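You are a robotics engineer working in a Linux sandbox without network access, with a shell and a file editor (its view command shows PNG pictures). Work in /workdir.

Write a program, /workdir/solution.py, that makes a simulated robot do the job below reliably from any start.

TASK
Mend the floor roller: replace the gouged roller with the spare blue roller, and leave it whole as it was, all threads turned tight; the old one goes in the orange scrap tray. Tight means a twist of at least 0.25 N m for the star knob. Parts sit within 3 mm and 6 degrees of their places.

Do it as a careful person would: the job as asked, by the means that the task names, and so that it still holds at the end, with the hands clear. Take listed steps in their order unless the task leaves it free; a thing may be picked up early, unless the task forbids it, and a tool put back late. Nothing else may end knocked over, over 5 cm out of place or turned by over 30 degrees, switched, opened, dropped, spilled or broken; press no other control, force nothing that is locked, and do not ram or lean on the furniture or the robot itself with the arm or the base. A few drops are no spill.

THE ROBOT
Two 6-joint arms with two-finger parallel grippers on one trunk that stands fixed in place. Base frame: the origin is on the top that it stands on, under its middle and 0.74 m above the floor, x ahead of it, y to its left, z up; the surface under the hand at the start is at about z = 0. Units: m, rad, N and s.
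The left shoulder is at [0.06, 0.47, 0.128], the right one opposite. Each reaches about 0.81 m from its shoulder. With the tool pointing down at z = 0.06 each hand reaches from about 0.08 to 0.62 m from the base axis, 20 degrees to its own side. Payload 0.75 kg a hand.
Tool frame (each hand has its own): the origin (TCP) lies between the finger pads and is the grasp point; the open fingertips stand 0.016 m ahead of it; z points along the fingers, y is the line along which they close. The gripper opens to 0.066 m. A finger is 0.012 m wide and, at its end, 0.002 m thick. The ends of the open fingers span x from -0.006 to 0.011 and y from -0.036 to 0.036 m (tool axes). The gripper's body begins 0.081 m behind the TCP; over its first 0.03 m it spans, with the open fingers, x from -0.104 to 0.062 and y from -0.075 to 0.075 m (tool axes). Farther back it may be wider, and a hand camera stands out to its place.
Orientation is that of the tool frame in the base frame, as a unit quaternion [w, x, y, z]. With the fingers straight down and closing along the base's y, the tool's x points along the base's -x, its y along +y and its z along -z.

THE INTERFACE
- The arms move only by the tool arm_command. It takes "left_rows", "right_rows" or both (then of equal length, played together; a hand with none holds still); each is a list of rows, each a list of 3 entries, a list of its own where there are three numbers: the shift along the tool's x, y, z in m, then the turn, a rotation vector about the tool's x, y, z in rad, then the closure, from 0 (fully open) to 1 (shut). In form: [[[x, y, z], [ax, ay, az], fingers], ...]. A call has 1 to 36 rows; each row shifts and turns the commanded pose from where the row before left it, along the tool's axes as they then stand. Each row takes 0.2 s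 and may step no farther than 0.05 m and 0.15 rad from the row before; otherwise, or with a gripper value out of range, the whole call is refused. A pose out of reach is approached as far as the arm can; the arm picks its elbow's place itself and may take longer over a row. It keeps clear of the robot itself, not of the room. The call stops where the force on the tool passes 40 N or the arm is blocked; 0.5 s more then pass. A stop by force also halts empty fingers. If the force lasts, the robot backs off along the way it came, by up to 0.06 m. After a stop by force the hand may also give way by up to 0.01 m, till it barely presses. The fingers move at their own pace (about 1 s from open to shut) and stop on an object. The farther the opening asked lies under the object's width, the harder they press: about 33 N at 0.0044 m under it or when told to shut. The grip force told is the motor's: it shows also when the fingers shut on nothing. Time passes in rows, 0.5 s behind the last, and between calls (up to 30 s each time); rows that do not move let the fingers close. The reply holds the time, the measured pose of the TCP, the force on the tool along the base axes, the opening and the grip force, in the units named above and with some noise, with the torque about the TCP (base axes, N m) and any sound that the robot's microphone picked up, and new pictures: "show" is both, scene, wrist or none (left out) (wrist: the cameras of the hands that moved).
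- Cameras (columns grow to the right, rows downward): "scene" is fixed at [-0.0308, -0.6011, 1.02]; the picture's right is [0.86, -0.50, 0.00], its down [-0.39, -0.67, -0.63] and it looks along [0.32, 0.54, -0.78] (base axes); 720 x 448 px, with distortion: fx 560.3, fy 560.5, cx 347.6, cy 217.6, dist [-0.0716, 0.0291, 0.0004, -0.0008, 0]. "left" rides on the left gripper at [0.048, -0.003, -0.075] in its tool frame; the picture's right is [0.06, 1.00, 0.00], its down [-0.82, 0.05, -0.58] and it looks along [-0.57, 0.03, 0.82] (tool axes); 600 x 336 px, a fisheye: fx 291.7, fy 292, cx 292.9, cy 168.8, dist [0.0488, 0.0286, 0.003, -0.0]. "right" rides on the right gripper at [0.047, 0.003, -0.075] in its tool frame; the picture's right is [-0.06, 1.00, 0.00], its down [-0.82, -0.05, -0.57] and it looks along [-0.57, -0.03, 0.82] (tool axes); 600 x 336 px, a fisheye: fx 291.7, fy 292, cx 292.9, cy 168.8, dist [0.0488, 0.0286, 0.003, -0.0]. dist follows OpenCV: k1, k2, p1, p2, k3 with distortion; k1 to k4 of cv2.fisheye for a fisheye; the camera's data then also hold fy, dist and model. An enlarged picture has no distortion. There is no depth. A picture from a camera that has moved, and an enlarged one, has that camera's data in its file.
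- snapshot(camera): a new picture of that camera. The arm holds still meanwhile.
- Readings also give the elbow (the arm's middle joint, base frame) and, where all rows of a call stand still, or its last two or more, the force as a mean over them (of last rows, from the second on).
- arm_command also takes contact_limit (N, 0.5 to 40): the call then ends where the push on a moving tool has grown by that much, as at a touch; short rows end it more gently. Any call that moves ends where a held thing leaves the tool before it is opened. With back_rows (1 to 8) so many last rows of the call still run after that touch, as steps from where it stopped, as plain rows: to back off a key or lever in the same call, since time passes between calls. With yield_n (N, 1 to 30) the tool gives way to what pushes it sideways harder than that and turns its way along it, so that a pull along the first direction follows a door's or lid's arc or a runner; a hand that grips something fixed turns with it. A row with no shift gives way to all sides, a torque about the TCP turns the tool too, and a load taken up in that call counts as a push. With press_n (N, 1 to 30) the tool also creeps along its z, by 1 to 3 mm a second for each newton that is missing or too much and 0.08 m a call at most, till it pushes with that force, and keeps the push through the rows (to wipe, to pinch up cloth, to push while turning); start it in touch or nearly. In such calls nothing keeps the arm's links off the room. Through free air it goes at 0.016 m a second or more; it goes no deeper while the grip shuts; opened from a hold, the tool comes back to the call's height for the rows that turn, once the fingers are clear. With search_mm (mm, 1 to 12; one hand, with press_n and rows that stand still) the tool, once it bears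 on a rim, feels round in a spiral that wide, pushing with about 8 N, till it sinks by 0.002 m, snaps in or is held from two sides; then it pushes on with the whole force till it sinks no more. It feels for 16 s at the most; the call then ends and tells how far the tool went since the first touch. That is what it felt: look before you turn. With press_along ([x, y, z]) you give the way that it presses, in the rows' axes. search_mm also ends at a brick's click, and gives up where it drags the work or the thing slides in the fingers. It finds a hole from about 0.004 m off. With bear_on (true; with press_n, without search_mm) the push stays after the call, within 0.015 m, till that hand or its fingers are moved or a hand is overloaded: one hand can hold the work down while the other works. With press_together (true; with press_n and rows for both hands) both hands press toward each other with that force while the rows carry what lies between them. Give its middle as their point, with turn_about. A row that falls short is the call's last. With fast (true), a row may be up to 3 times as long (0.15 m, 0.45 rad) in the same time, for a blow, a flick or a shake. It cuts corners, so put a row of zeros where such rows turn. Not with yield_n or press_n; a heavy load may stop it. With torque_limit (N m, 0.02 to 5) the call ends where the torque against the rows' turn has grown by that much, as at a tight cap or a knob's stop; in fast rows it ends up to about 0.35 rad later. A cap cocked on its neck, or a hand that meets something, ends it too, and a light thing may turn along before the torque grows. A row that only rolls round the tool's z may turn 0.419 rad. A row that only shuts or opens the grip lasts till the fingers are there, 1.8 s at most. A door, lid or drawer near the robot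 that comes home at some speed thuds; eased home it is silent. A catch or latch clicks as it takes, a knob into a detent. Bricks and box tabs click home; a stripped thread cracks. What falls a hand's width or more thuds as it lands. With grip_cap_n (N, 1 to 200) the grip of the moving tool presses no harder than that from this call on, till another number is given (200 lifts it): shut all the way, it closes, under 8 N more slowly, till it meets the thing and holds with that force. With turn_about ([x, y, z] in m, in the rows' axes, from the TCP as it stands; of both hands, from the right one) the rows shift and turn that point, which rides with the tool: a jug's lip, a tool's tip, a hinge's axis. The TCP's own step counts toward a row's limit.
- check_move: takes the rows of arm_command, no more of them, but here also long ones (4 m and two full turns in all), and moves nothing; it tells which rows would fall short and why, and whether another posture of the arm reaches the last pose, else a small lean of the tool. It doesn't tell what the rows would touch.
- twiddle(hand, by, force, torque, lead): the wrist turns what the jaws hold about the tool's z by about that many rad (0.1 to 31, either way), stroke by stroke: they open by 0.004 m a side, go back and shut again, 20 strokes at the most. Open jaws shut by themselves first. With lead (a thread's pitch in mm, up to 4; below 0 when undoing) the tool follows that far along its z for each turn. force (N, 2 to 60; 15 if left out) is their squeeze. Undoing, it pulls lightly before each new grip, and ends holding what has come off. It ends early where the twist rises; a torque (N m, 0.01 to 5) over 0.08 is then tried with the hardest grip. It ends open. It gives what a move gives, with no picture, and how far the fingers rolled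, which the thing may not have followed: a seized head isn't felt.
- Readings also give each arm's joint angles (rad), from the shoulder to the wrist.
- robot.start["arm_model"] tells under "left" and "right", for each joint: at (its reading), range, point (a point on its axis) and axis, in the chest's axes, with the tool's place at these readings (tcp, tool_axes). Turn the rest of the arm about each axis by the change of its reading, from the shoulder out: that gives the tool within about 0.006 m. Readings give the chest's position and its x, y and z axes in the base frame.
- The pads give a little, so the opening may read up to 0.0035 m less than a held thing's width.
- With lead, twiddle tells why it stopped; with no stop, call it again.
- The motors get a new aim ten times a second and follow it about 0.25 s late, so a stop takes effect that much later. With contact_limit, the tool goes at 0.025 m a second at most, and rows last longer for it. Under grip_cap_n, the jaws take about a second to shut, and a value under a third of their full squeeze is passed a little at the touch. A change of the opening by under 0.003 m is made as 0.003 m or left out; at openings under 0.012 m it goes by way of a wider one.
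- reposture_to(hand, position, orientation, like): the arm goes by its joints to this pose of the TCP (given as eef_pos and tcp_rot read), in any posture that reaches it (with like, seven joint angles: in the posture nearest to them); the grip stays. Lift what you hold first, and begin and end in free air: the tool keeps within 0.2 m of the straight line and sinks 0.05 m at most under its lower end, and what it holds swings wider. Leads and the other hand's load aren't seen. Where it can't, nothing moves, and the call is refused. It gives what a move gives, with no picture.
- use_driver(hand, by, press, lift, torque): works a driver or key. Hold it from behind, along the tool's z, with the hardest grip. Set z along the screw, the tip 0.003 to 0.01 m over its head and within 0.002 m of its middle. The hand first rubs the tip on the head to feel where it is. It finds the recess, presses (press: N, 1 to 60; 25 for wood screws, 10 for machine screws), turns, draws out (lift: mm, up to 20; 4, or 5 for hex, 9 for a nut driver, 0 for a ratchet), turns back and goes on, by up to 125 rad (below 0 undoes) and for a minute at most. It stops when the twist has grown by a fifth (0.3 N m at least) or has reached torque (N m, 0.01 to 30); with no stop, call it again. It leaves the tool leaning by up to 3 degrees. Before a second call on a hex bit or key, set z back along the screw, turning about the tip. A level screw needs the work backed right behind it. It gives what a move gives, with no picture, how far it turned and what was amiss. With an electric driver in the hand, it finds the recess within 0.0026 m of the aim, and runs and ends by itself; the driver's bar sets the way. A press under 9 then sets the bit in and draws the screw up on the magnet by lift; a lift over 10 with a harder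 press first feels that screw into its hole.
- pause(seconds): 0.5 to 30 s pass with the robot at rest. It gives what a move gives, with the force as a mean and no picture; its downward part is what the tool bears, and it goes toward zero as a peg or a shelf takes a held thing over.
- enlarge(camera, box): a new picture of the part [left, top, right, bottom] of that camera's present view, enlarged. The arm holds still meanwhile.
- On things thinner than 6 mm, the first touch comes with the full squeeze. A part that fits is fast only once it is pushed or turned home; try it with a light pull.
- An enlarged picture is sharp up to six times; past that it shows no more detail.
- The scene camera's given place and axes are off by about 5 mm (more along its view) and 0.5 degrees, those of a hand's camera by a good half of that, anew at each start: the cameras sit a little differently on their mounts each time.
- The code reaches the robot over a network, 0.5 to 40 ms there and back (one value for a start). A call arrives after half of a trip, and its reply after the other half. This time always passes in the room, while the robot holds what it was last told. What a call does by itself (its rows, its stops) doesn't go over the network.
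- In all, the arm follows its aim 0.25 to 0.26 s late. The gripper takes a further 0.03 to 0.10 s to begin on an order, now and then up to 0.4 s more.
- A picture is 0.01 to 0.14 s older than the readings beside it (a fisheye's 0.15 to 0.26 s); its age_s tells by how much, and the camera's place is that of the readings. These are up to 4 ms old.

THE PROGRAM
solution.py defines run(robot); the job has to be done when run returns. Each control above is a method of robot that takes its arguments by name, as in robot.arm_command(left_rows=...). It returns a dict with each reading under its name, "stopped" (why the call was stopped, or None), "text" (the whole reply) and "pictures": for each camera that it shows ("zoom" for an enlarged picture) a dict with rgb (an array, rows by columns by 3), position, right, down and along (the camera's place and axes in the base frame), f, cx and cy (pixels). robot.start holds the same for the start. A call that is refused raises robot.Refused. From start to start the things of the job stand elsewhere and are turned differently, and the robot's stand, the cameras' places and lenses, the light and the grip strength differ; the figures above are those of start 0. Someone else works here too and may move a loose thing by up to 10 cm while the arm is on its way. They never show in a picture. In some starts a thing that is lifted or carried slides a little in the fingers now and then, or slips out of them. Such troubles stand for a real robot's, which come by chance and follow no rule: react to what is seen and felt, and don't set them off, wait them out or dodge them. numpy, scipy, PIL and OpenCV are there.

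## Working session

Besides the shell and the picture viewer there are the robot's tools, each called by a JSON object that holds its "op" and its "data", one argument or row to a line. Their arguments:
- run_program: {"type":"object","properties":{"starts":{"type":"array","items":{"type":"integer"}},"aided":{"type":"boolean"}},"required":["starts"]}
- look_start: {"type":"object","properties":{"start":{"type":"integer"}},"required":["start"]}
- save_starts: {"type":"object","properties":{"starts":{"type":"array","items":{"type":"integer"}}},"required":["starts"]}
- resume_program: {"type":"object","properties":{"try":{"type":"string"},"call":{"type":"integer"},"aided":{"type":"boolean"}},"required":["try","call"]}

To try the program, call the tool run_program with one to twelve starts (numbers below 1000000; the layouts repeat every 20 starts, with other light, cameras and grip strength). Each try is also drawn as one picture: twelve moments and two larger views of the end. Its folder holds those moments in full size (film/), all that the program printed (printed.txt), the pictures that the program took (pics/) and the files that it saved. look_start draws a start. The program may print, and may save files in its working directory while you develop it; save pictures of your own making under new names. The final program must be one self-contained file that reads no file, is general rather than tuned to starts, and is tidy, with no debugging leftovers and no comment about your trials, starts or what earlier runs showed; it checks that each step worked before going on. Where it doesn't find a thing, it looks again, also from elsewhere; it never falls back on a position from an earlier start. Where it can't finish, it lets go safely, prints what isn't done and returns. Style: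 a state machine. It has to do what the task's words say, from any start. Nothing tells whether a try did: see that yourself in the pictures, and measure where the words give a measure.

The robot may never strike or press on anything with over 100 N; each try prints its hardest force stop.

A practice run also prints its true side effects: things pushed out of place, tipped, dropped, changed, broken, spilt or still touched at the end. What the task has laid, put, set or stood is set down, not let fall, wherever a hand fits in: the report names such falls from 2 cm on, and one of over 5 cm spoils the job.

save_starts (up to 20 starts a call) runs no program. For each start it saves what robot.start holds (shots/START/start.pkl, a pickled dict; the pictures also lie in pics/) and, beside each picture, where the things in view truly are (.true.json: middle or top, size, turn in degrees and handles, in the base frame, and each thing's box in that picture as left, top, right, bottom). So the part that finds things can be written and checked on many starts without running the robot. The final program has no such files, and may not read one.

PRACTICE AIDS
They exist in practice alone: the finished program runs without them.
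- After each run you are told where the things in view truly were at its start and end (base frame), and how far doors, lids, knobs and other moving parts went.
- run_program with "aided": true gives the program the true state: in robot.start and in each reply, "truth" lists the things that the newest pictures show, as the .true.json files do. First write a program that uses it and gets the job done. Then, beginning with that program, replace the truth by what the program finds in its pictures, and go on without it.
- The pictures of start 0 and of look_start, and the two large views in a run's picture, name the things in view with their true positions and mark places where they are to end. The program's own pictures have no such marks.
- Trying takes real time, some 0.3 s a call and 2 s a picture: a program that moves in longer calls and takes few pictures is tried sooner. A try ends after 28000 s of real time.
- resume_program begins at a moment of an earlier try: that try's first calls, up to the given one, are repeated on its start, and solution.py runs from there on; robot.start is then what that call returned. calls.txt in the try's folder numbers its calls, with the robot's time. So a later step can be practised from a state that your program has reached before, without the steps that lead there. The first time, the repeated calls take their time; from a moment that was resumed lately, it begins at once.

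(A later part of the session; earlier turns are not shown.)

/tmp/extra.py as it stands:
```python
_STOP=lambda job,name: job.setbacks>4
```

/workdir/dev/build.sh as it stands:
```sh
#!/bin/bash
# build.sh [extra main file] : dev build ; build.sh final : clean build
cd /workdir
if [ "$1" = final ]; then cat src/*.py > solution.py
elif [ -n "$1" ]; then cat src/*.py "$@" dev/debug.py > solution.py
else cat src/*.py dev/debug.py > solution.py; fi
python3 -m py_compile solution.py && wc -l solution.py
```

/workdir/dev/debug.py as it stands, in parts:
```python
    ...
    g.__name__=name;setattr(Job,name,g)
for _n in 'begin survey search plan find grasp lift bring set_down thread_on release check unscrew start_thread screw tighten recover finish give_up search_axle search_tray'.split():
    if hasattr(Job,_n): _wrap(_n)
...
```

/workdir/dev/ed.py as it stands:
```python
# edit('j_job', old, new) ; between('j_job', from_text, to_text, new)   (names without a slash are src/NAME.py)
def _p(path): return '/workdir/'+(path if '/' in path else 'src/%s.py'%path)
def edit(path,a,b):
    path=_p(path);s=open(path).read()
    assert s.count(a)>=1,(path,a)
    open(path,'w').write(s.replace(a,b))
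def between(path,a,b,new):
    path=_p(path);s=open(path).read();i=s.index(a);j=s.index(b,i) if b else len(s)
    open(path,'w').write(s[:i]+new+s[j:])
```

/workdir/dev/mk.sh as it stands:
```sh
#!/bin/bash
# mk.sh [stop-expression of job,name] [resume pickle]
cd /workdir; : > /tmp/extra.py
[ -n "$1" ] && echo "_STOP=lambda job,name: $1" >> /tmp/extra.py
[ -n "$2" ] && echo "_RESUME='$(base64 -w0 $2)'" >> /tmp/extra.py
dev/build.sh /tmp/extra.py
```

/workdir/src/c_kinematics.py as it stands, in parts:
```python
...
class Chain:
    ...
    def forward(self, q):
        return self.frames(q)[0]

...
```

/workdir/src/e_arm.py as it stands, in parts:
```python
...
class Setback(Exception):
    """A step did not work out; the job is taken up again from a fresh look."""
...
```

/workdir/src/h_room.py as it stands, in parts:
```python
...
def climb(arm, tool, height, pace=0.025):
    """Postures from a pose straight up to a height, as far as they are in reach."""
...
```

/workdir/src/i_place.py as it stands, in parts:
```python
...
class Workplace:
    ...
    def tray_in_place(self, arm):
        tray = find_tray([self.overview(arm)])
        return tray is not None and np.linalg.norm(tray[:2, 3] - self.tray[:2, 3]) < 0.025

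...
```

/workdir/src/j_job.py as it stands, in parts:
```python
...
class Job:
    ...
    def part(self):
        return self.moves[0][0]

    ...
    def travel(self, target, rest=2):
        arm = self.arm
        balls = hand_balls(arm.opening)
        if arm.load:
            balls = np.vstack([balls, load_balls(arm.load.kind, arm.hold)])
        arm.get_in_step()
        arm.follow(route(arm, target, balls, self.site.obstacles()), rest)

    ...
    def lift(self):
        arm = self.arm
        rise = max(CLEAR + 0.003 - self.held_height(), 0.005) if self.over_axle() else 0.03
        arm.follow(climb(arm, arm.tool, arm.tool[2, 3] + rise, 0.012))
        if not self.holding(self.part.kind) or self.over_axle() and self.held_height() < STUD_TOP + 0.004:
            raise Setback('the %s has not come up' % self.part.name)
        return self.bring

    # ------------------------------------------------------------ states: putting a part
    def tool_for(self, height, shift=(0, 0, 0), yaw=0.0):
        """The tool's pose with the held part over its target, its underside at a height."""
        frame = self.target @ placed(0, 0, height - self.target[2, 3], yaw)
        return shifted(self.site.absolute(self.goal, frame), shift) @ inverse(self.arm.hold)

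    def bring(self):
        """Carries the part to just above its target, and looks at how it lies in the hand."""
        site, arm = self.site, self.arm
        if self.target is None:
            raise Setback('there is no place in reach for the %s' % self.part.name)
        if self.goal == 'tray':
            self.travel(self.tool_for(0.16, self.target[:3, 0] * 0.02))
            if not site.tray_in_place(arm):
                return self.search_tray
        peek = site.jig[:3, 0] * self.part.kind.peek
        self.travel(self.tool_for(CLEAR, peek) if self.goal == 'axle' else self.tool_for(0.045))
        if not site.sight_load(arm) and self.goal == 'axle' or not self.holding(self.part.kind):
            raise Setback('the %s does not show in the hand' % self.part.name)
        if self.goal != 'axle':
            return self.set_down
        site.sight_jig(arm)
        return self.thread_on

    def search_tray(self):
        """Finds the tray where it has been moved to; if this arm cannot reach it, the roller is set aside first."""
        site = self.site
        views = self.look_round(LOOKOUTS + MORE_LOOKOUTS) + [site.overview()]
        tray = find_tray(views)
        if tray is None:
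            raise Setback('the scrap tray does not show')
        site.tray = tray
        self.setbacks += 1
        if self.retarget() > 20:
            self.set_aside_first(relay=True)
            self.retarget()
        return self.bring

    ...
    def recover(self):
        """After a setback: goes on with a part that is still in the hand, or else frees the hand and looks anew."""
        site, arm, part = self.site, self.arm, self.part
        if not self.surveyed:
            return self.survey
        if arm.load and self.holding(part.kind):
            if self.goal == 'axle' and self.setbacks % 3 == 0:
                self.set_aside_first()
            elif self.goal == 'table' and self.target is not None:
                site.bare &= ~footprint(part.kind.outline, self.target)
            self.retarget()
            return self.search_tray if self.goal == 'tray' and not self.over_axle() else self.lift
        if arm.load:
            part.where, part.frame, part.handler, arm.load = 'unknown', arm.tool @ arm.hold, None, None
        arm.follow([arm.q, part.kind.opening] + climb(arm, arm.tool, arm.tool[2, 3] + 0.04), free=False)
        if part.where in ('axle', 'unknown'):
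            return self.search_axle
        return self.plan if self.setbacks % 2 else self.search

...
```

```bash
cd /workdir && cat > /tmp/e.py <<'E'
from ed import *
edit('j_job','''        if self.goal == 'tray':
            self.travel(self.tool_for(0.16, self.target[:3, 0] * 0.02))
            if not site.tray_in_place(arm):
                return self.search_tray
''','')
edit('j_job','''            raise Setback('the %s has not come up' % self.part.name)
        return self.bring
''','''            raise Setback('the %s has not come up' % self.part.name)
        return self.check_tray if self.goal == 'tray' else self.bring
''')
edit('j_job','''    def search_tray(self):
''','''    def check_tray(self):
        """Holds the roller high over the tray, where it hides little, and looks whether the tray is in its place."""
        arm = self.arm
        way_up = [] if self.target is None else climb(arm, self.tool_for(0.045), 0.24)
        if way_up:
            self.travel(arm.chain.forward(way_up[-1] + arm.offsets))
        return self.bring if way_up and self.site.tray_in_place(arm) else self.search_tray

    def search_tray(self):
''')
edit('j_job','''        site.tray = tray
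        self.setbacks += 1
''','''        site.tray = tray
''')
edit('j_job','''            if self.goal == 'axle' and self.setbacks % 3 == 0:
''','''            if self.goal != 'table' and self.setbacks % 3 == 0:
''')
E
dev/py /tmp/e.py; sed -i 's/search_axle search_tray/search_axle search_tray check_tray/' dev/debug.py
grep -l "held thing left" runs/026_*/log.txt; for r in $(grep -l "held thing left" runs/026_*/log.txt); do echo "#### $r"; grep -A400 -m1 "!!" $r | grep "==\|!!\|stray\|caught\|seated" | head -14 | cut -c1-130; done
```

```text
runs/026_start203/log.txt
runs/026_start211/log.txt
runs/026_start217/log.txt
#### runs/026_start203/log.txt
[109]    !! Setback('the left arm was stopped: stopped in row 7 (left hand): the held thing left the tool; the commanded pose is n
[109] == recover outer roller -> table left t 221 cpu 13
[110] == search_axle outer roller -> table left t 224 cpu 13
[115]    seated outer roller 0.60 [ -0.9   0.3 152.6] tilt [ 1.4 -0.9] yaw -0
[116]    seated outer roller 0.20 [ -3.5   3.5 225. ] tilt [-11.7  13. ] yaw 0
[117]    seated outer roller 0.30 [  0.1  -0.9 204.5] tilt [-14.6  16.7] yaw 0
[117]    caught [  0.   0. 152.] lean 0
[117] == plan outer roller -> table left t 226 cpu 15
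[117] == find outer roller -> table left t 226 cpu 15
[120] == grasp outer roller -> table left t 231 cpu 16
[123] == lift outer roller -> table left t 236 cpu 16
[124] == bring outer roller -> table left t 238 cpu 16
[127] == set_down outer roller -> table left t 245 cpu 16
[129] == release outer roller -> table left t 248 cpu 16
#### runs/026_start211/log.txt
[252]    !! Setback('the side plate has not come up')
[252] == recover side plate -> axle left t 474 cpu 27
[253]    !! Setback('the left arm was stopped: stopped in row 1 (left hand): the held thing left the tool; the commanded pose is n
[253] == recover side plate -> axle left t 475 cpu 27
[254] == search_axle side plate -> axle left t 477 cpu 27
[259]    seated side plate 0.28 [ -1.3   1.  208.3] tilt [ 3.5 -0.5] yaw -1
[260]    seated side plate 0.24 [ -0.2   7.7 227.4] tilt [30.8 10.3] yaw -19
[261]    seated side plate 0.22 [  1.6   6.2 220.8] tilt [28.5  1.8] yaw -12
[261] == search side plate -> axle left t 482 cpu 29
[269]    stray at [0.225 0.185] True [0.1966 0.1905 0.0017] -4 tipped 0.0
[269] == plan side plate -> axle left t 492 cpu 32
[269] == find side plate -> axle left t 492 cpu 32
[272] == grasp side plate -> axle left t 498 cpu 33
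[275] == lift side plate -> axle left t 502 cpu 33
#### runs/026_start217/log.txt
[223]    !! Setback('the left arm was stopped: stopped in row 4 (left hand): the held thing left the tool; the commanded pose is n
[223] == recover outer roller -> axle left t 420 cpu 25
[224] == search_axle outer roller -> axle left t 422 cpu 25
[229]    seated outer roller 0.18 [ -0.5   1.1 151.6] tilt [0.7 0.1] yaw 0
[230]    seated outer roller 0.15 [ -9.6   2.6 226.5] tilt [-5.8 -5.3] yaw 0
[231]    seated outer roller 0.11 [ -3.2  -0.2 206.8] tilt [-21.9   0.9] yaw -0
[231] == search outer roller -> axle left t 427 cpu 27
[239]    caught: side 108 clean 1.00
[239]    stray at [0.28  0.335] True [0.2752 0.3349 0.0017] 0 tipped 0.0
[239] == plan outer roller -> axle left t 436 cpu 29
[239] == find outer roller -> axle left t 436 cpu 30
[242] == grasp outer roller -> axle left t 440 cpu 30
[245] == lift outer roller -> axle left t 445 cpu 30
[246] == bring outer roller -> axle left t 447 cpu 30
```

```bash
cd /workdir && python3 dev/unused.py; dev/mk.sh "job.setbacks>5"
```

```text
never loaded: ['_']
unused in hides {'grow', 'eye'}
2265 solution.py
```

{"op": "run_program", "data": {
  "starts": [221,230,224,226,227,228,233,235,236,238,241,250]
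}}

```text
start 221: the program ran to its end; ended at 623 s after 350 calls; force stops 0; side effects: none; picture: runs/027_start221/film.png
truly, at the start (base frame, m): blue roller middle [0.25, 0.1, 0.049], turned -90.0 degrees; spare blue roller middle [0.285, -0.016, 0.029], turned -58.0 degrees; nylon spacer middle [0.25, 0.1, 0.148], turned -90.0 degrees; blue roller middle [0.25, 0.1, 0.181], turned -90.0 degrees; side plate bar middle [0.271, 0.1, 0.215], turned -90.0 degrees; star knob middle [0.25, 0.1, 0.233], turned -90.0 degrees; gouged roller middle [0.25, 0.1, 0.115], turned -90.0 degrees; scrap top [0.241, -0.163, 0.004], turned -126.0 degrees; hand roller frame middle [0.4, 0.1, 0.121], turned -90.0 degrees; roller leaflet middle [0.482, 0.433, 0.133], turned -90.0 degrees; orange scrap tray middle [0.241, -0.163, 0.015], turned -126.0 degrees
truly, at the end (base frame, m): blue roller middle [0.25, 0.1, 0.049], turned -90.0 degrees; spare blue roller middle [0.25, 0.1, 0.115], turned -58.0 degrees; nylon spacer middle [0.25, 0.1, 0.148], turned -81.0 degrees; blue roller middle [0.25, 0.1, 0.181], turned -90.0 degrees; side plate bar middle [0.271, 0.1, 0.215], turned -90.0 degrees; star knob middle [0.25, 0.1, 0.233], turned -119.0 degrees; gouged roller middle [0.238, -0.169, 0.033], turned -148.0 degrees; scrap top [0.241, -0.163, 0.004], turned -126.0 degrees; roller leaflet middle [0.482, 0.433, 0.133], turned -90.0 degrees; hand roller frame middle [0.399, 0.1, 0.121], turned -90.0 degrees
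The floor roller is mended.
real 963 s, calls 350

start 230: the program ran to its end; ended at 772 s after 396 calls; force stops 0; side effects: none; picture: runs/027_start230/film.png
truly, at the start (base frame, m): blue roller middle [0.2, 0.1, 0.049], turned -90.0 degrees; nylon spacer middle [0.2, 0.1, 0.082], turned -90.0 degrees; spare blue roller middle [0.205, -0.027, 0.029], turned -39.0 degrees; nylon spacer middle [0.2, 0.1, 0.148], turned -90.0 degrees; blue roller middle [0.2, 0.1, 0.181], turned -90.0 degrees; side plate bar middle [0.221, 0.1, 0.215], turned -90.0 degrees; star knob middle [0.2, 0.1, 0.233], turned -90.0 degrees; gouged roller middle [0.2, 0.1, 0.115], turned -90.0 degrees; scrap top [0.3, -0.17, 0.004], turned -90.0 degrees; hand roller frame middle [0.35, 0.1, 0.121], turned -90.0 degrees; roller leaflet middle [0.384, 0.392, 0.133], turned -107.0 degrees; orange scrap tray middle [0.3, -0.17, 0.015], turned -90.0 degrees
truly, at the end (base frame, m): blue roller middle [0.2, 0.1, 0.049], turned -90.0 degrees; nylon spacer middle [0.2, 0.1, 0.082], turned -90.0 degrees; spare blue roller middle [0.2, 0.101, 0.115], turned -38.0 degrees; nylon spacer middle [0.2, 0.101, 0.148], turned -82.0 degrees; blue roller middle [0.2, 0.101, 0.181], turned -89.0 degrees; side plate bar middle [0.221, 0.1, 0.215], turned -90.0 degrees; star knob middle [0.2, 0.1, 0.233], turned -109.0 degrees; gouged roller middle [0.301, -0.175, 0.033], turned -134.0 degrees; scrap top [0.3, -0.17, 0.004], turned -90.0 degrees; roller leaflet middle [0.384, 0.392, 0.133], turned -107.0 degrees; hand roller frame middle [0.349, 0.1, 0.121], turned -90.0 degrees
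The floor roller is mended.
real 1042 s, calls 396

start 224: the program ran to its end; ended at 638 s after 350 calls; force stops 0; side effects: none; picture: runs/027_start224/film.png
truly, at the start (base frame, m): blue roller middle [0.3, 0.0, 0.049], turned -90.0 degrees; nylon spacer middle [0.3, 0.0, 0.082], turned -90.0 degrees; spare blue roller middle [0.199, -0.067, 0.029], turned -21.0 degrees; nylon spacer middle [0.3, 0.0, 0.148], turned -90.0 degrees; blue roller middle [0.3, 0.0, 0.181], turned -90.0 degrees; side plate bar middle [0.321, 0.0, 0.215], turned -90.0 degrees; star knob middle [0.3, 0.0, 0.233], turned -90.0 degrees; gouged roller middle [0.3, 0.0, 0.115], turned -90.0 degrees; scrap top [0.253, -0.28, 0.004], turned 46.0 degrees; roller leaflet middle [0.528, 0.359, 0.133], turned -106.0 degrees; hand roller frame middle [0.45, 0.0, 0.121], turned -90.0 degrees; orange scrap tray middle [0.253, -0.28, 0.015], turned 46.0 degrees
truly, at the end (base frame, m): blue roller middle [0.3, 0.0, 0.049], turned -90.0 degrees; nylon spacer middle [0.3, 0.0, 0.082], turned -90.0 degrees; spare blue roller middle [0.3, 0.0, 0.115], turned -30.0 degrees; nylon spacer middle [0.3, 0.0, 0.148], turned -89.0 degrees; blue roller middle [0.3, 0.0, 0.181], turned -90.0 degrees; side plate bar middle [0.321, 0.0, 0.215], turned -90.0 degrees; star knob middle [0.3, 0.0, 0.233], turned -130.0 degrees; gouged roller middle [0.255, -0.28, 0.033], turned -135.0 degrees; scrap top [0.253, -0.28, 0.004], turned 46.0 degrees; roller leaflet middle [0.528, 0.359, 0.133], turned -106.0 degrees; orange scrap tray middle [0.253, -0.28, 0.015], turned 46.0 degrees
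The floor roller is mended.
real 963 s, calls 350

start 226: the program ran to its end; ended at 644 s after 359 calls; force stops 0; side effects: none; picture: runs/027_start226/film.png
truly, at the start (base frame, m): blue roller middle [0.25, 0.05, 0.049], turned -90.0 degrees; nylon spacer middle [0.25, 0.05, 0.082], turned -90.0 degrees; spare blue roller middle [0.185, -0.089, 0.029], turned -45.0 degrees; nylon spacer middle [0.25, 0.05, 0.148], turned -90.0 degrees; blue roller middle [0.25, 0.05, 0.181], turned -90.0 degrees; side plate bar middle [0.271, 0.05, 0.215], turned -90.0 degrees; star knob middle [0.25, 0.05, 0.233], turned -90.0 degrees; gouged roller middle [0.25, 0.05, 0.115], turned -90.0 degrees; scrap top [0.35, -0.22, 0.004], turned -90.0 degrees; roller leaflet middle [0.462, 0.381, 0.133], turned -95.0 degrees; orange scrap tray middle [0.35, -0.22, 0.015], turned -90.0 degrees
truly, at the end (base frame, m): blue roller middle [0.25, 0.05, 0.049], turned -90.0 degrees; nylon spacer middle [0.25, 0.05, 0.082], turned -90.0 degrees; spare blue roller middle [0.25, 0.051, 0.115], turned -64.0 degrees; blue roller middle [0.25, 0.051, 0.181], turned -100.0 degrees; side plate bar middle [0.271, 0.05, 0.215], turned -89.0 degrees; star knob middle [0.25, 0.05, 0.233], turned -108.0 degrees; gouged roller middle [0.353, -0.222, 0.033], turned -112.0 degrees; scrap top [0.35, -0.22, 0.004], turned -90.0 degrees; roller leaflet middle [0.462, 0.381, 0.133], turned -95.0 degrees; orange scrap tray middle [0.35, -0.22, 0.015], turned -90.0 degrees
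The floor roller is mended.
real 934 s, calls 359

start 227: the program ran to its end; ended at 641 s after 361 calls; force stops 0; side effects: none; picture: runs/027_start227/film.png
truly, at the start (base frame, m): blue roller middle [0.3, 0.05, 0.049], turned -90.0 degrees; nylon spacer middle [0.3, 0.05, 0.082], turned -90.0 degrees; spare blue roller middle [0.298, -0.054, 0.029], turned -157.0 degrees; nylon spacer middle [0.3, 0.05, 0.148], turned -90.0 degrees; blue roller middle [0.3, 0.05, 0.181], turned -90.0 degrees; side plate bar middle [0.321, 0.05, 0.215], turned -90.0 degrees; star knob middle [0.3, 0.05, 0.233], turned -90.0 degrees; gouged roller middle [0.3, 0.05, 0.115], turned -90.0 degrees; scrap top [0.4, -0.22, 0.004], turned -90.0 degrees; roller leaflet middle [0.56, 0.38, 0.133], turned -85.0 degrees; orange scrap tray middle [0.4, -0.22, 0.015], turned -90.0 degrees
truly, at the end (base frame, m): blue roller middle [0.3, 0.05, 0.049], turned -90.0 degrees; nylon spacer middle [0.3, 0.05, 0.082], turned -90.0 degrees; spare blue roller middle [0.3, 0.051, 0.115], turned -156.0 degrees; nylon spacer middle [0.3, 0.051, 0.148], turned -92.0 degrees; blue roller middle [0.3, 0.051, 0.181], turned -121.0 degrees; side plate bar middle [0.321, 0.051, 0.215], turned -90.0 degrees; star knob middle [0.3, 0.05, 0.233], turned -122.0 degrees; gouged roller middle [0.409, -0.215, 0.033], turned -110.0 degrees; scrap top [0.4, -0.22, 0.004], turned -90.0 degrees; roller leaflet middle [0.56, 0.38, 0.133], turned -85.0 degrees; orange scrap tray middle [0.4, -0.22, 0.015], turned -90.0 degrees
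The floor roller is mended.
real 942 s, calls 361

start 228: the program ran to its end; ended at 660 s after 359 calls; force stops 0; side effects: none; picture: runs/027_start228/film.png
truly, at the start (base frame, m): blue roller middle [0.15, 0.0, 0.049], turned -90.0 degrees; nylon spacer middle [0.15, 0.0, 0.082], turned -90.0 degrees; spare blue roller middle [0.14, -0.09, 0.029], turned -157.0 degrees; nylon spacer middle [0.15, 0.0, 0.148], turned -90.0 degrees; blue roller middle [0.15, 0.0, 0.181], turned -90.0 degrees; side plate bar middle [0.171, 0.0, 0.215], turned -90.0 degrees; star knob middle [0.15, 0.0, 0.233], turned -90.0 degrees; gouged roller middle [0.15, 0.0, 0.115], turned -90.0 degrees; scrap top [0.25, -0.27, 0.004], turned -90.0 degrees; roller leaflet middle [0.454, 0.277, 0.133], turned -82.0 degrees; hand roller frame middle [0.3, 0.0, 0.121], turned -90.0 degrees; orange scrap tray middle [0.25, -0.27, 0.015], turned -90.0 degrees
truly, at the end (base frame, m): blue roller middle [0.15, 0.0, 0.049], turned -90.0 degrees; nylon spacer middle [0.15, 0.0, 0.082], turned -90.0 degrees; spare blue roller middle [0.15, 0.0, 0.115], turned -177.0 degrees; nylon spacer middle [0.15, 0.0, 0.148], turned -81.0 degrees; blue roller middle [0.15, 0.0, 0.181], turned -90.0 degrees; side plate bar middle [0.172, 0.0, 0.215], turned -90.0 degrees; star knob middle [0.15, 0.0, 0.233], turned -106.0 degrees; gouged roller middle [0.257, -0.273, 0.033], turned -119.0 degrees; scrap top [0.25, -0.27, 0.004], turned -90.0 degrees; roller leaflet middle [0.454, 0.277, 0.133], turned -82.0 degrees; orange scrap tray middle [0.25, -0.27, 0.015], turned -90.0 degrees
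The floor roller is mended.
real 985 s, calls 359

start 233: the program ran to its end; ended at 665 s after 373 calls; force stops 0; side effects: none; picture: runs/027_start233/film.png
truly, at the start (base frame, m): blue roller middle [0.25, 0.05, 0.049], turned -90.0 degrees; nylon spacer middle [0.25, 0.05, 0.082], turned -90.0 degrees; spare blue roller middle [0.277, -0.048, 0.029], turned -110.0 degrees; blue roller middle [0.25, 0.05, 0.181], turned -90.0 degrees; side plate bar middle [0.271, 0.05, 0.215], turned -90.0 degrees; star knob middle [0.25, 0.05, 0.233], turned -90.0 degrees; gouged roller middle [0.25, 0.05, 0.115], turned -90.0 degrees; scrap top [0.294, -0.187, 0.004], turned -1.0 degrees; roller leaflet middle [0.478, 0.388, 0.133], turned -82.0 degrees; orange scrap tray middle [0.294, -0.187, 0.015], turned -1.0 degrees
truly, at the end (base frame, m): blue roller middle [0.25, 0.05, 0.049], turned -90.0 degrees; nylon spacer middle [0.25, 0.05, 0.082], turned -90.0 degrees; spare blue roller middle [0.25, 0.051, 0.115], turned -120.0 degrees; blue roller middle [0.25, 0.051, 0.181], turned -91.0 degrees; side plate bar middle [0.272, 0.05, 0.215], turned -90.0 degrees; star knob middle [0.25, 0.05, 0.233], turned -101.0 degrees; gouged roller middle [0.296, -0.189, 0.033], turned -151.0 degrees; scrap top [0.294, -0.187, 0.004], turned -1.0 degrees; roller leaflet middle [0.478, 0.388, 0.133], turned -82.0 degrees
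The floor roller is mended.
real 972 s, calls 373

start 235: the program ran to its end; ended at 618 s after 352 calls; force stops 0; side effects: none; picture: runs/027_start235/film.png
truly, at the start (base frame, m): blue roller middle [0.3, 0.05, 0.049], turned -90.0 degrees; nylon spacer middle [0.3, 0.05, 0.082], turned -90.0 degrees; spare blue roller middle [0.336, 0.148, 0.029], turned -44.0 degrees; blue roller middle [0.3, 0.05, 0.181], turned -90.0 degrees; side plate bar middle [0.321, 0.05, 0.215], turned -90.0 degrees; star knob middle [0.3, 0.05, 0.233], turned -90.0 degrees; gouged roller middle [0.3, 0.05, 0.115], turned -90.0 degrees; scrap top [0.217, -0.165, 0.004], turned 165.0 degrees; hand roller frame middle [0.45, 0.05, 0.121], turned -90.0 degrees; roller leaflet middle [0.544, 0.405, 0.133], turned -104.0 degrees; orange scrap tray middle [0.217, -0.165, 0.015], turned 165.0 degrees
truly, at the end (base frame, m): blue roller middle [0.3, 0.05, 0.049], turned -90.0 degrees; nylon spacer middle [0.3, 0.05, 0.082], turned -91.0 degrees; spare blue roller middle [0.301, 0.051, 0.115], turned -20.0 degrees; nylon spacer middle [0.301, 0.05, 0.148], turned -59.0 degrees; blue roller middle [0.301, 0.05, 0.181], turned -115.0 degrees; side plate bar middle [0.321, 0.051, 0.215], turned -90.0 degrees; star knob middle [0.3, 0.05, 0.233], turned -91.0 degrees; gouged roller middle [0.222, -0.163, 0.033], turned -154.0 degrees; scrap top [0.217, -0.165, 0.004], turned 165.0 degrees; roller leaflet middle [0.544, 0.405, 0.133], turned -104.0 degrees
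The floor roller is mended.
real 899 s, calls 352

start 236: the program ran to its end; ended at 650 s after 353 calls; force stops 0; side effects: none; picture: runs/027_start236/film.png
truly, at the start (base frame, m): blue roller middle [0.25, 0.1, 0.049], turned -90.0 degrees; nylon spacer middle [0.25, 0.1, 0.082], turned -90.0 degrees; spare blue roller middle [0.31, -0.02, 0.029], turned -154.0 degrees; nylon spacer middle [0.25, 0.1, 0.148], turned -90.0 degrees; blue roller middle [0.25, 0.1, 0.181], turned -90.0 degrees; side plate bar middle [0.271, 0.1, 0.215], turned -90.0 degrees; star knob middle [0.25, 0.1, 0.233], turned -90.0 degrees; gouged roller middle [0.25, 0.1, 0.115], turned -90.0 degrees; scrap top [0.35, -0.17, 0.004], turned -90.0 degrees; hand roller frame middle [0.4, 0.1, 0.121], turned -90.0 degrees; roller leaflet middle [0.439, 0.42, 0.133], turned -98.0 degrees; orange scrap tray middle [0.35, -0.17, 0.015], turned -90.0 degrees
truly, at the end (base frame, m): blue roller middle [0.25, 0.1, 0.049], turned -90.0 degrees; nylon spacer middle [0.25, 0.1, 0.082], turned -90.0 degrees; spare blue roller middle [0.25, 0.101, 0.115], turned -143.0 degrees; nylon spacer middle [0.249, 0.1, 0.148], turned -90.0 degrees; blue roller middle [0.25, 0.1, 0.181], turned -100.0 degrees; side plate bar middle [0.271, 0.1, 0.215], turned -90.0 degrees; star knob middle [0.25, 0.1, 0.233], turned -106.0 degrees; gouged roller middle [0.356, -0.173, 0.033], turned -134.0 degrees; scrap top [0.35, -0.17, 0.004], turned -90.0 degrees; roller leaflet middle [0.439, 0.42, 0.133], turned -98.0 degrees; hand roller frame middle [0.399, 0.1, 0.121], turned -90.0 degrees
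The floor roller is mended.
real 985 s, calls 353

start 238: the program ran to its end; ended at 659 s after 364 calls; force stops 0; side effects: none; picture: runs/027_start238/film.png
truly, at the start (base frame, m): blue roller middle [0.15, 0.0, 0.049], turned -90.0 degrees; nylon spacer middle [0.15, 0.0, 0.082], turned -90.0 degrees; spare blue roller middle [0.144, -0.123, 0.029], turned -161.0 degrees; nylon spacer middle [0.15, 0.0, 0.148], turned -90.0 degrees; blue roller middle [0.15, 0.0, 0.181], turned -90.0 degrees; side plate bar middle [0.171, 0.0, 0.215], turned -90.0 degrees; star knob middle [0.15, 0.0, 0.233], turned -90.0 degrees; gouged roller middle [0.15, 0.0, 0.115], turned -90.0 degrees; scrap top [0.25, -0.27, 0.004], turned -90.0 degrees; roller leaflet middle [0.385, 0.361, 0.133], turned -73.0 degrees; hand roller frame middle [0.3, 0.0, 0.121], turned -90.0 degrees; orange scrap tray middle [0.25, -0.27, 0.015], turned -90.0 degrees
truly, at the end (base frame, m): blue roller middle [0.15, 0.0, 0.049], turned -90.0 degrees; nylon spacer middle [0.15, 0.0, 0.082], turned -90.0 degrees; spare blue roller middle [0.15, 0.001, 0.115], turned -160.0 degrees; nylon spacer middle [0.15, 0.0, 0.148], turned -92.0 degrees; blue roller middle [0.15, 0.001, 0.181], turned -96.0 degrees; side plate bar middle [0.171, 0.001, 0.215], turned -90.0 degrees; star knob middle [0.15, 0.0, 0.233], turned -130.0 degrees; gouged roller middle [0.249, -0.265, 0.033], turned -138.0 degrees; scrap top [0.25, -0.27, 0.004], turned -90.0 degrees; roller leaflet middle [0.385, 0.361, 0.133], turned -73.0 degrees; orange scrap tray middle [0.25, -0.27, 0.015], turned -90.0 degrees
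The floor roller is mended.
real 986 s, calls 364

start 241: the program ran to its end; ended at 649 s after 368 calls; force stops 0; side effects: none; picture: runs/027_start241/film.png
truly, at the start (base frame, m): blue roller middle [0.25, 0.1, 0.049], turned -90.0 degrees; nylon spacer middle [0.25, 0.1, 0.082], turned -90.0 degrees; spare blue roller middle [0.285, -0.016, 0.029], turned -58.0 degrees; nylon spacer middle [0.25, 0.1, 0.148], turned -90.0 degrees; blue roller middle [0.25, 0.1, 0.181], turned -90.0 degrees; side plate bar middle [0.271, 0.1, 0.215], turned -90.0 degrees; star knob middle [0.25, 0.1, 0.233], turned -90.0 degrees; gouged roller middle [0.25, 0.1, 0.115], turned -90.0 degrees; scrap top [0.241, -0.163, 0.004], turned -126.0 degrees; hand roller frame middle [0.4, 0.1, 0.121], turned -90.0 degrees; roller leaflet middle [0.482, 0.433, 0.133], turned -90.0 degrees; orange scrap tray middle [0.241, -0.163, 0.015], turned -126.0 degrees
truly, at the end (base frame, m): blue roller middle [0.25, 0.1, 0.049], turned -90.0 degrees; nylon spacer middle [0.25, 0.1, 0.082], turned -90.0 degrees; spare blue roller middle [0.25, 0.1, 0.115], turned -68.0 degrees; nylon spacer middle [0.25, 0.1, 0.148], turned -82.0 degrees; blue roller middle [0.25, 0.1, 0.181], turned -89.0 degrees; side plate bar middle [0.271, 0.101, 0.215], turned -91.0 degrees; star knob middle [0.25, 0.1, 0.233], turned -106.0 degrees; gouged roller middle [0.236, -0.165, 0.033], turned -148.0 degrees; scrap top [0.241, -0.163, 0.004], turned -126.0 degrees; roller leaflet middle [0.482, 0.433, 0.133], turned -90.0 degrees; hand roller frame middle [0.4, 0.1, 0.121], turned -90.0 degrees
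The floor roller is mended.
real 1007 s, calls 368

start 250: the program ran to its end; ended at 745 s after 398 calls; force stops 0; side effects: none; picture: runs/027_start250/film.png
truly, at the start (base frame, m): blue roller middle [0.2, 0.1, 0.049], turned -90.0 degrees; spare blue roller middle [0.205, -0.027, 0.029], turned -39.0 degrees; blue roller middle [0.2, 0.1, 0.181], turned -90.0 degrees; side plate bar middle [0.221, 0.1, 0.215], turned -90.0 degrees; star knob middle [0.2, 0.1, 0.233], turned -90.0 degrees; gouged roller middle [0.2, 0.1, 0.115], turned -90.0 degrees; scrap top [0.3, -0.17, 0.004], turned -90.0 degrees; hand roller frame middle [0.35, 0.1, 0.121], turned -90.0 degrees; roller leaflet middle [0.384, 0.392, 0.133], turned -107.0 degrees; orange scrap tray middle [0.3, -0.17, 0.015], turned -90.0 degrees
truly, at the end (base frame, m): blue roller middle [0.2, 0.1, 0.049], turned -90.0 degrees; spare blue roller middle [0.2, 0.101, 0.115], turned -28.0 degrees; blue roller middle [0.2, 0.1, 0.181], turned -90.0 degrees; side plate bar middle [0.221, 0.1, 0.215], turned -90.0 degrees; star knob middle [0.2, 0.1, 0.233], turned -107.0 degrees; gouged roller middle [0.307, -0.175, 0.033], turned -134.0 degrees; scrap top [0.3, -0.17, 0.004], turned -90.0 degrees; roller leaflet middle [0.384, 0.392, 0.133], turned -107.0 degrees; hand roller frame middle [0.349, 0.1, 0.121], turned -90.0 degrees
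The floor roller is mended.
real 1000 s, calls 398
```

```bash
cd /workdir; grep "!!" runs/027_*/log.txt | cut -c6-170; for r in runs/027_*; do echo -n "${r#runs/}: "; grep "tray in place\|in tray:\|== search" $r/log.txt | cut -c1-60 | tr '\n' ' '; echo; done; echo; sed -n '/== tighten/,$p' runs/027_start235/log.txt | cut -c1-200 | sed -E 's/lead \[[^]]*\]//' | tail -40
```

```text
027_start241/log.txt:[257]    !! Setback('the side plate does not get down to its seat')
027_start250/log.txt:[11]    !! Setback('the floor roller does not show')
027_start221: [147]    tray in place True [-1.  1.] [156]    in tray: orange 22 bare 0 
027_start224: [151]    tray in place True [-1.  2.] [160]    in tray: orange 22 bare 0 
027_start226: [150]    tray in place True [-4.  5.] [160]    in tray: orange 22 bare 0 
027_start227: [147]    tray in place True [-7. -0.] [156]    in tray: orange 22 bare 0 
027_start228: [149]    tray in place True [-8.  0.] [159]    in tray: orange 22 bare 0 
027_start230: [153]    tray in place False None [153] == search_tray gouged roller -> tray left t 320 cpu 19 [176]    in tray: orange 20 bare 0 [295] == search star knob -> axle left t 552 cpu 33 
027_start233: [148]    tray in place True [-20. -13.] [157]    in tray: orange 22 bare 1 
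027_start235: [146]    tray in place True [-6. -2.] [155]    in tray: orange 22 bare 1 [181] == search spacer -> axle left t 341 cpu 22 
027_start236: [149]    tray in place True [-5.  6.] [159]    in tray: orange 22 bare 0 
027_start238: [147]    tray in place True [-1.  1.] [156]    in tray: orange 22 bare 0 
027_start241: [148]    tray in place True [0. 0.] [157]    in tray: orange 22 bare 0 
027_start250: [176]    tray in place False None [176] == search_tray gouged roller -> tray left t 347 cpu 22 [199]    in tray: orange 22 bare 0 

[329] == tighten star knob -> axle left t 595 cpu 40
[330]    sync False dt 0.8 moved [ 0. -1.  0.  1.  0. -3.] None
[331]   tighten l 1 t 596 [305.  46. 243.] miss [-0.9 -0.7  0.3] [ 0. -0. -0.]  F [-5. 10. -5.] Mz 0.0 t6 -0.02 w 50.4 g 0
[332]   tighten l 1 t 597 [305.  47. 241.] miss [-1.   0.5 -2.3] [ 0.3  0.2 -0.1]  F [ 2. -4.  4.] Mz 0.05 t6 0.04 w 50.4 g 0
[333]   tighten l 1 t 598 [304.  47. 240.]   F [ 3. -7. 10.] Mz 0.15 t6 0.09 w 38.2 g 32
[334]   tighten l 1 t 598 [305.  47. 240.] miss [-0.7  1.  -2.9] [0.2 0.7 1.7]  F [-0. -1. -8.] Mz 0.48 t6 0.28 w 38.2 g 32
[335]   tighten l 1 t 599 [305.  47. 240.] miss [-0.5  0.6 -2.7] [0.1 0.8 2.3]  F [ 3. -8. -1.] Mz 0.51 t6 0.33 w 38.2 g 33
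[336]   tighten l 1 t 600 [306.  47. 241.] miss [-0.2  0.3 -2.4] [-0.   1.   2.6]  F [-1. -2. -9.] Mz 0.57 t6 0.40 w 38.3 g 33
[337]   tighten l 1 t 601 [306.  46. 241.] miss [ 0.3 -0.1 -1.8] [-0.3  1.2  2.8]  F [ 4. -9. -2.] Mz 0.62 t6 0.49 w 38.2 g 33
[338]   tighten l 1 t 601 [306.  47. 241.] miss [ 0.5  0.6 -1.7] [-0.2  1.4  3.6]  F [-2.  0. -9.] Mz 0.7 t6 0.56 w 38.2 g 33
[339]   go_back l 4 t 603 [305.  46. 244.] miss [-0.5  0.2  0.9] [-0.1  0.2 -0.1]  F [-5. 10. -5.] Mz 0.0 t6 0.04 w 50.2 g 0
[340]    sync False dt 0.7 moved [-0.  0. -1. -3.  1.  1.] None
[341]   tighten l 1 t 605 [305.  47. 244.]   F [-3.  6. -3.] Mz -0.09 t6 0.02 w 38.5 g 33
[342]   tighten l 1 t 605 [306.  48. 244.] miss [-0.1  1.6  1. ] [-0.5  0.4  2.1]  F [  5. -11.   6.] Mz 0.58 t6 0.35 w 38.5 g 33
[343]   tighten l 1 t 606 [306.  47. 244.] miss [0.1 0.6 0.9] [-0.5  0.9  3. ]  F [-10.  12.  -1.] Mz 0.68 t6 0.45 w 38.3 g 34
[344]   tighten l 1 t 607 [306.  47. 244.] miss [-0.   0.4  0.8] [-0.4  1.   3. ]  F [-4.  0.  7.] Mz 0.77 t6 0.49 w 38.3 g 33
[345]   tighten l 1 t 607 [306.  47. 244.] miss [0.2 1.  0.6] [-0.4  1.1  3.6]  F [ 4. -9.  3.] Mz 0.8 t6 0.57 w 38.3 g 33
[346]   go_back l 4 t 609 [306.  46. 244.] miss [ 0.1 -0.5  1.1] [-0.1  0.1 -0.1]  F [-6. 10. -5.] Mz 0.01 t6 0.05 w 50.4 g 0
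[346] == release star knob -> axle left t 609 cpu 40
[347]   release l 2 t 610 [306.  46. 244.] miss [0.3 0.1 0.2] [ 0.  -0.   0.1]  F [-5. 10. -5.] Mz -0.04 t6 0.02 w 50.4 g 0
[348]   release l 4 t 612 [306.  46. 290.] miss [0.1 0.2 0.6] [ 0.1 -0.   0.3]  F [-6.  9. -8.] Mz 0.01 t6 -0.00 w 50.4 g 0
[348] == check star knob -> axle left t 612 cpu 40
[349]    fit 85 jig score 0.64 n 818 moved [0.1 0.3 0.1] [-0.1  0.  -0.1]
[349]    fit 86 jig score 0.63 n 817 moved [-0.1  0.1  0.1] [-0.  0. -0.]
[349]    chi2 5
[350]    fit 87 KNOB score 0.71 n 202 moved [-0.4 -0.1  0.3] [ -0.3   0.2 -11.6]
[350]    fit 88 KNOB score 0.71 n 202 moved [-0.3 -0.3  0.2] [-0.4  0.2  8.2]
[350]    fit 89 KNOB score 0.70 n 202 moved [-0.2  0.2  0.1] [  0.3   0.2 -30.8]
[350]    seated star knob 0.71 [ -0.4   0.2 219.2] tilt [ 0.5 -0. ] yaw -50
[350] == finish left t 612 cpu 42
[351]    sync False dt 2.3 moved [-0.  1. -1.  0.  1. -1.] None
[352]   travel l 16 t 618 [298. 470. 361.] miss [-1.6 -0.5  0.5] [-0.1 -0.1 -0. ]  F [ 6. -0.  6.] Mz 0.11 t6 0.09 w 50.4 g 0
```

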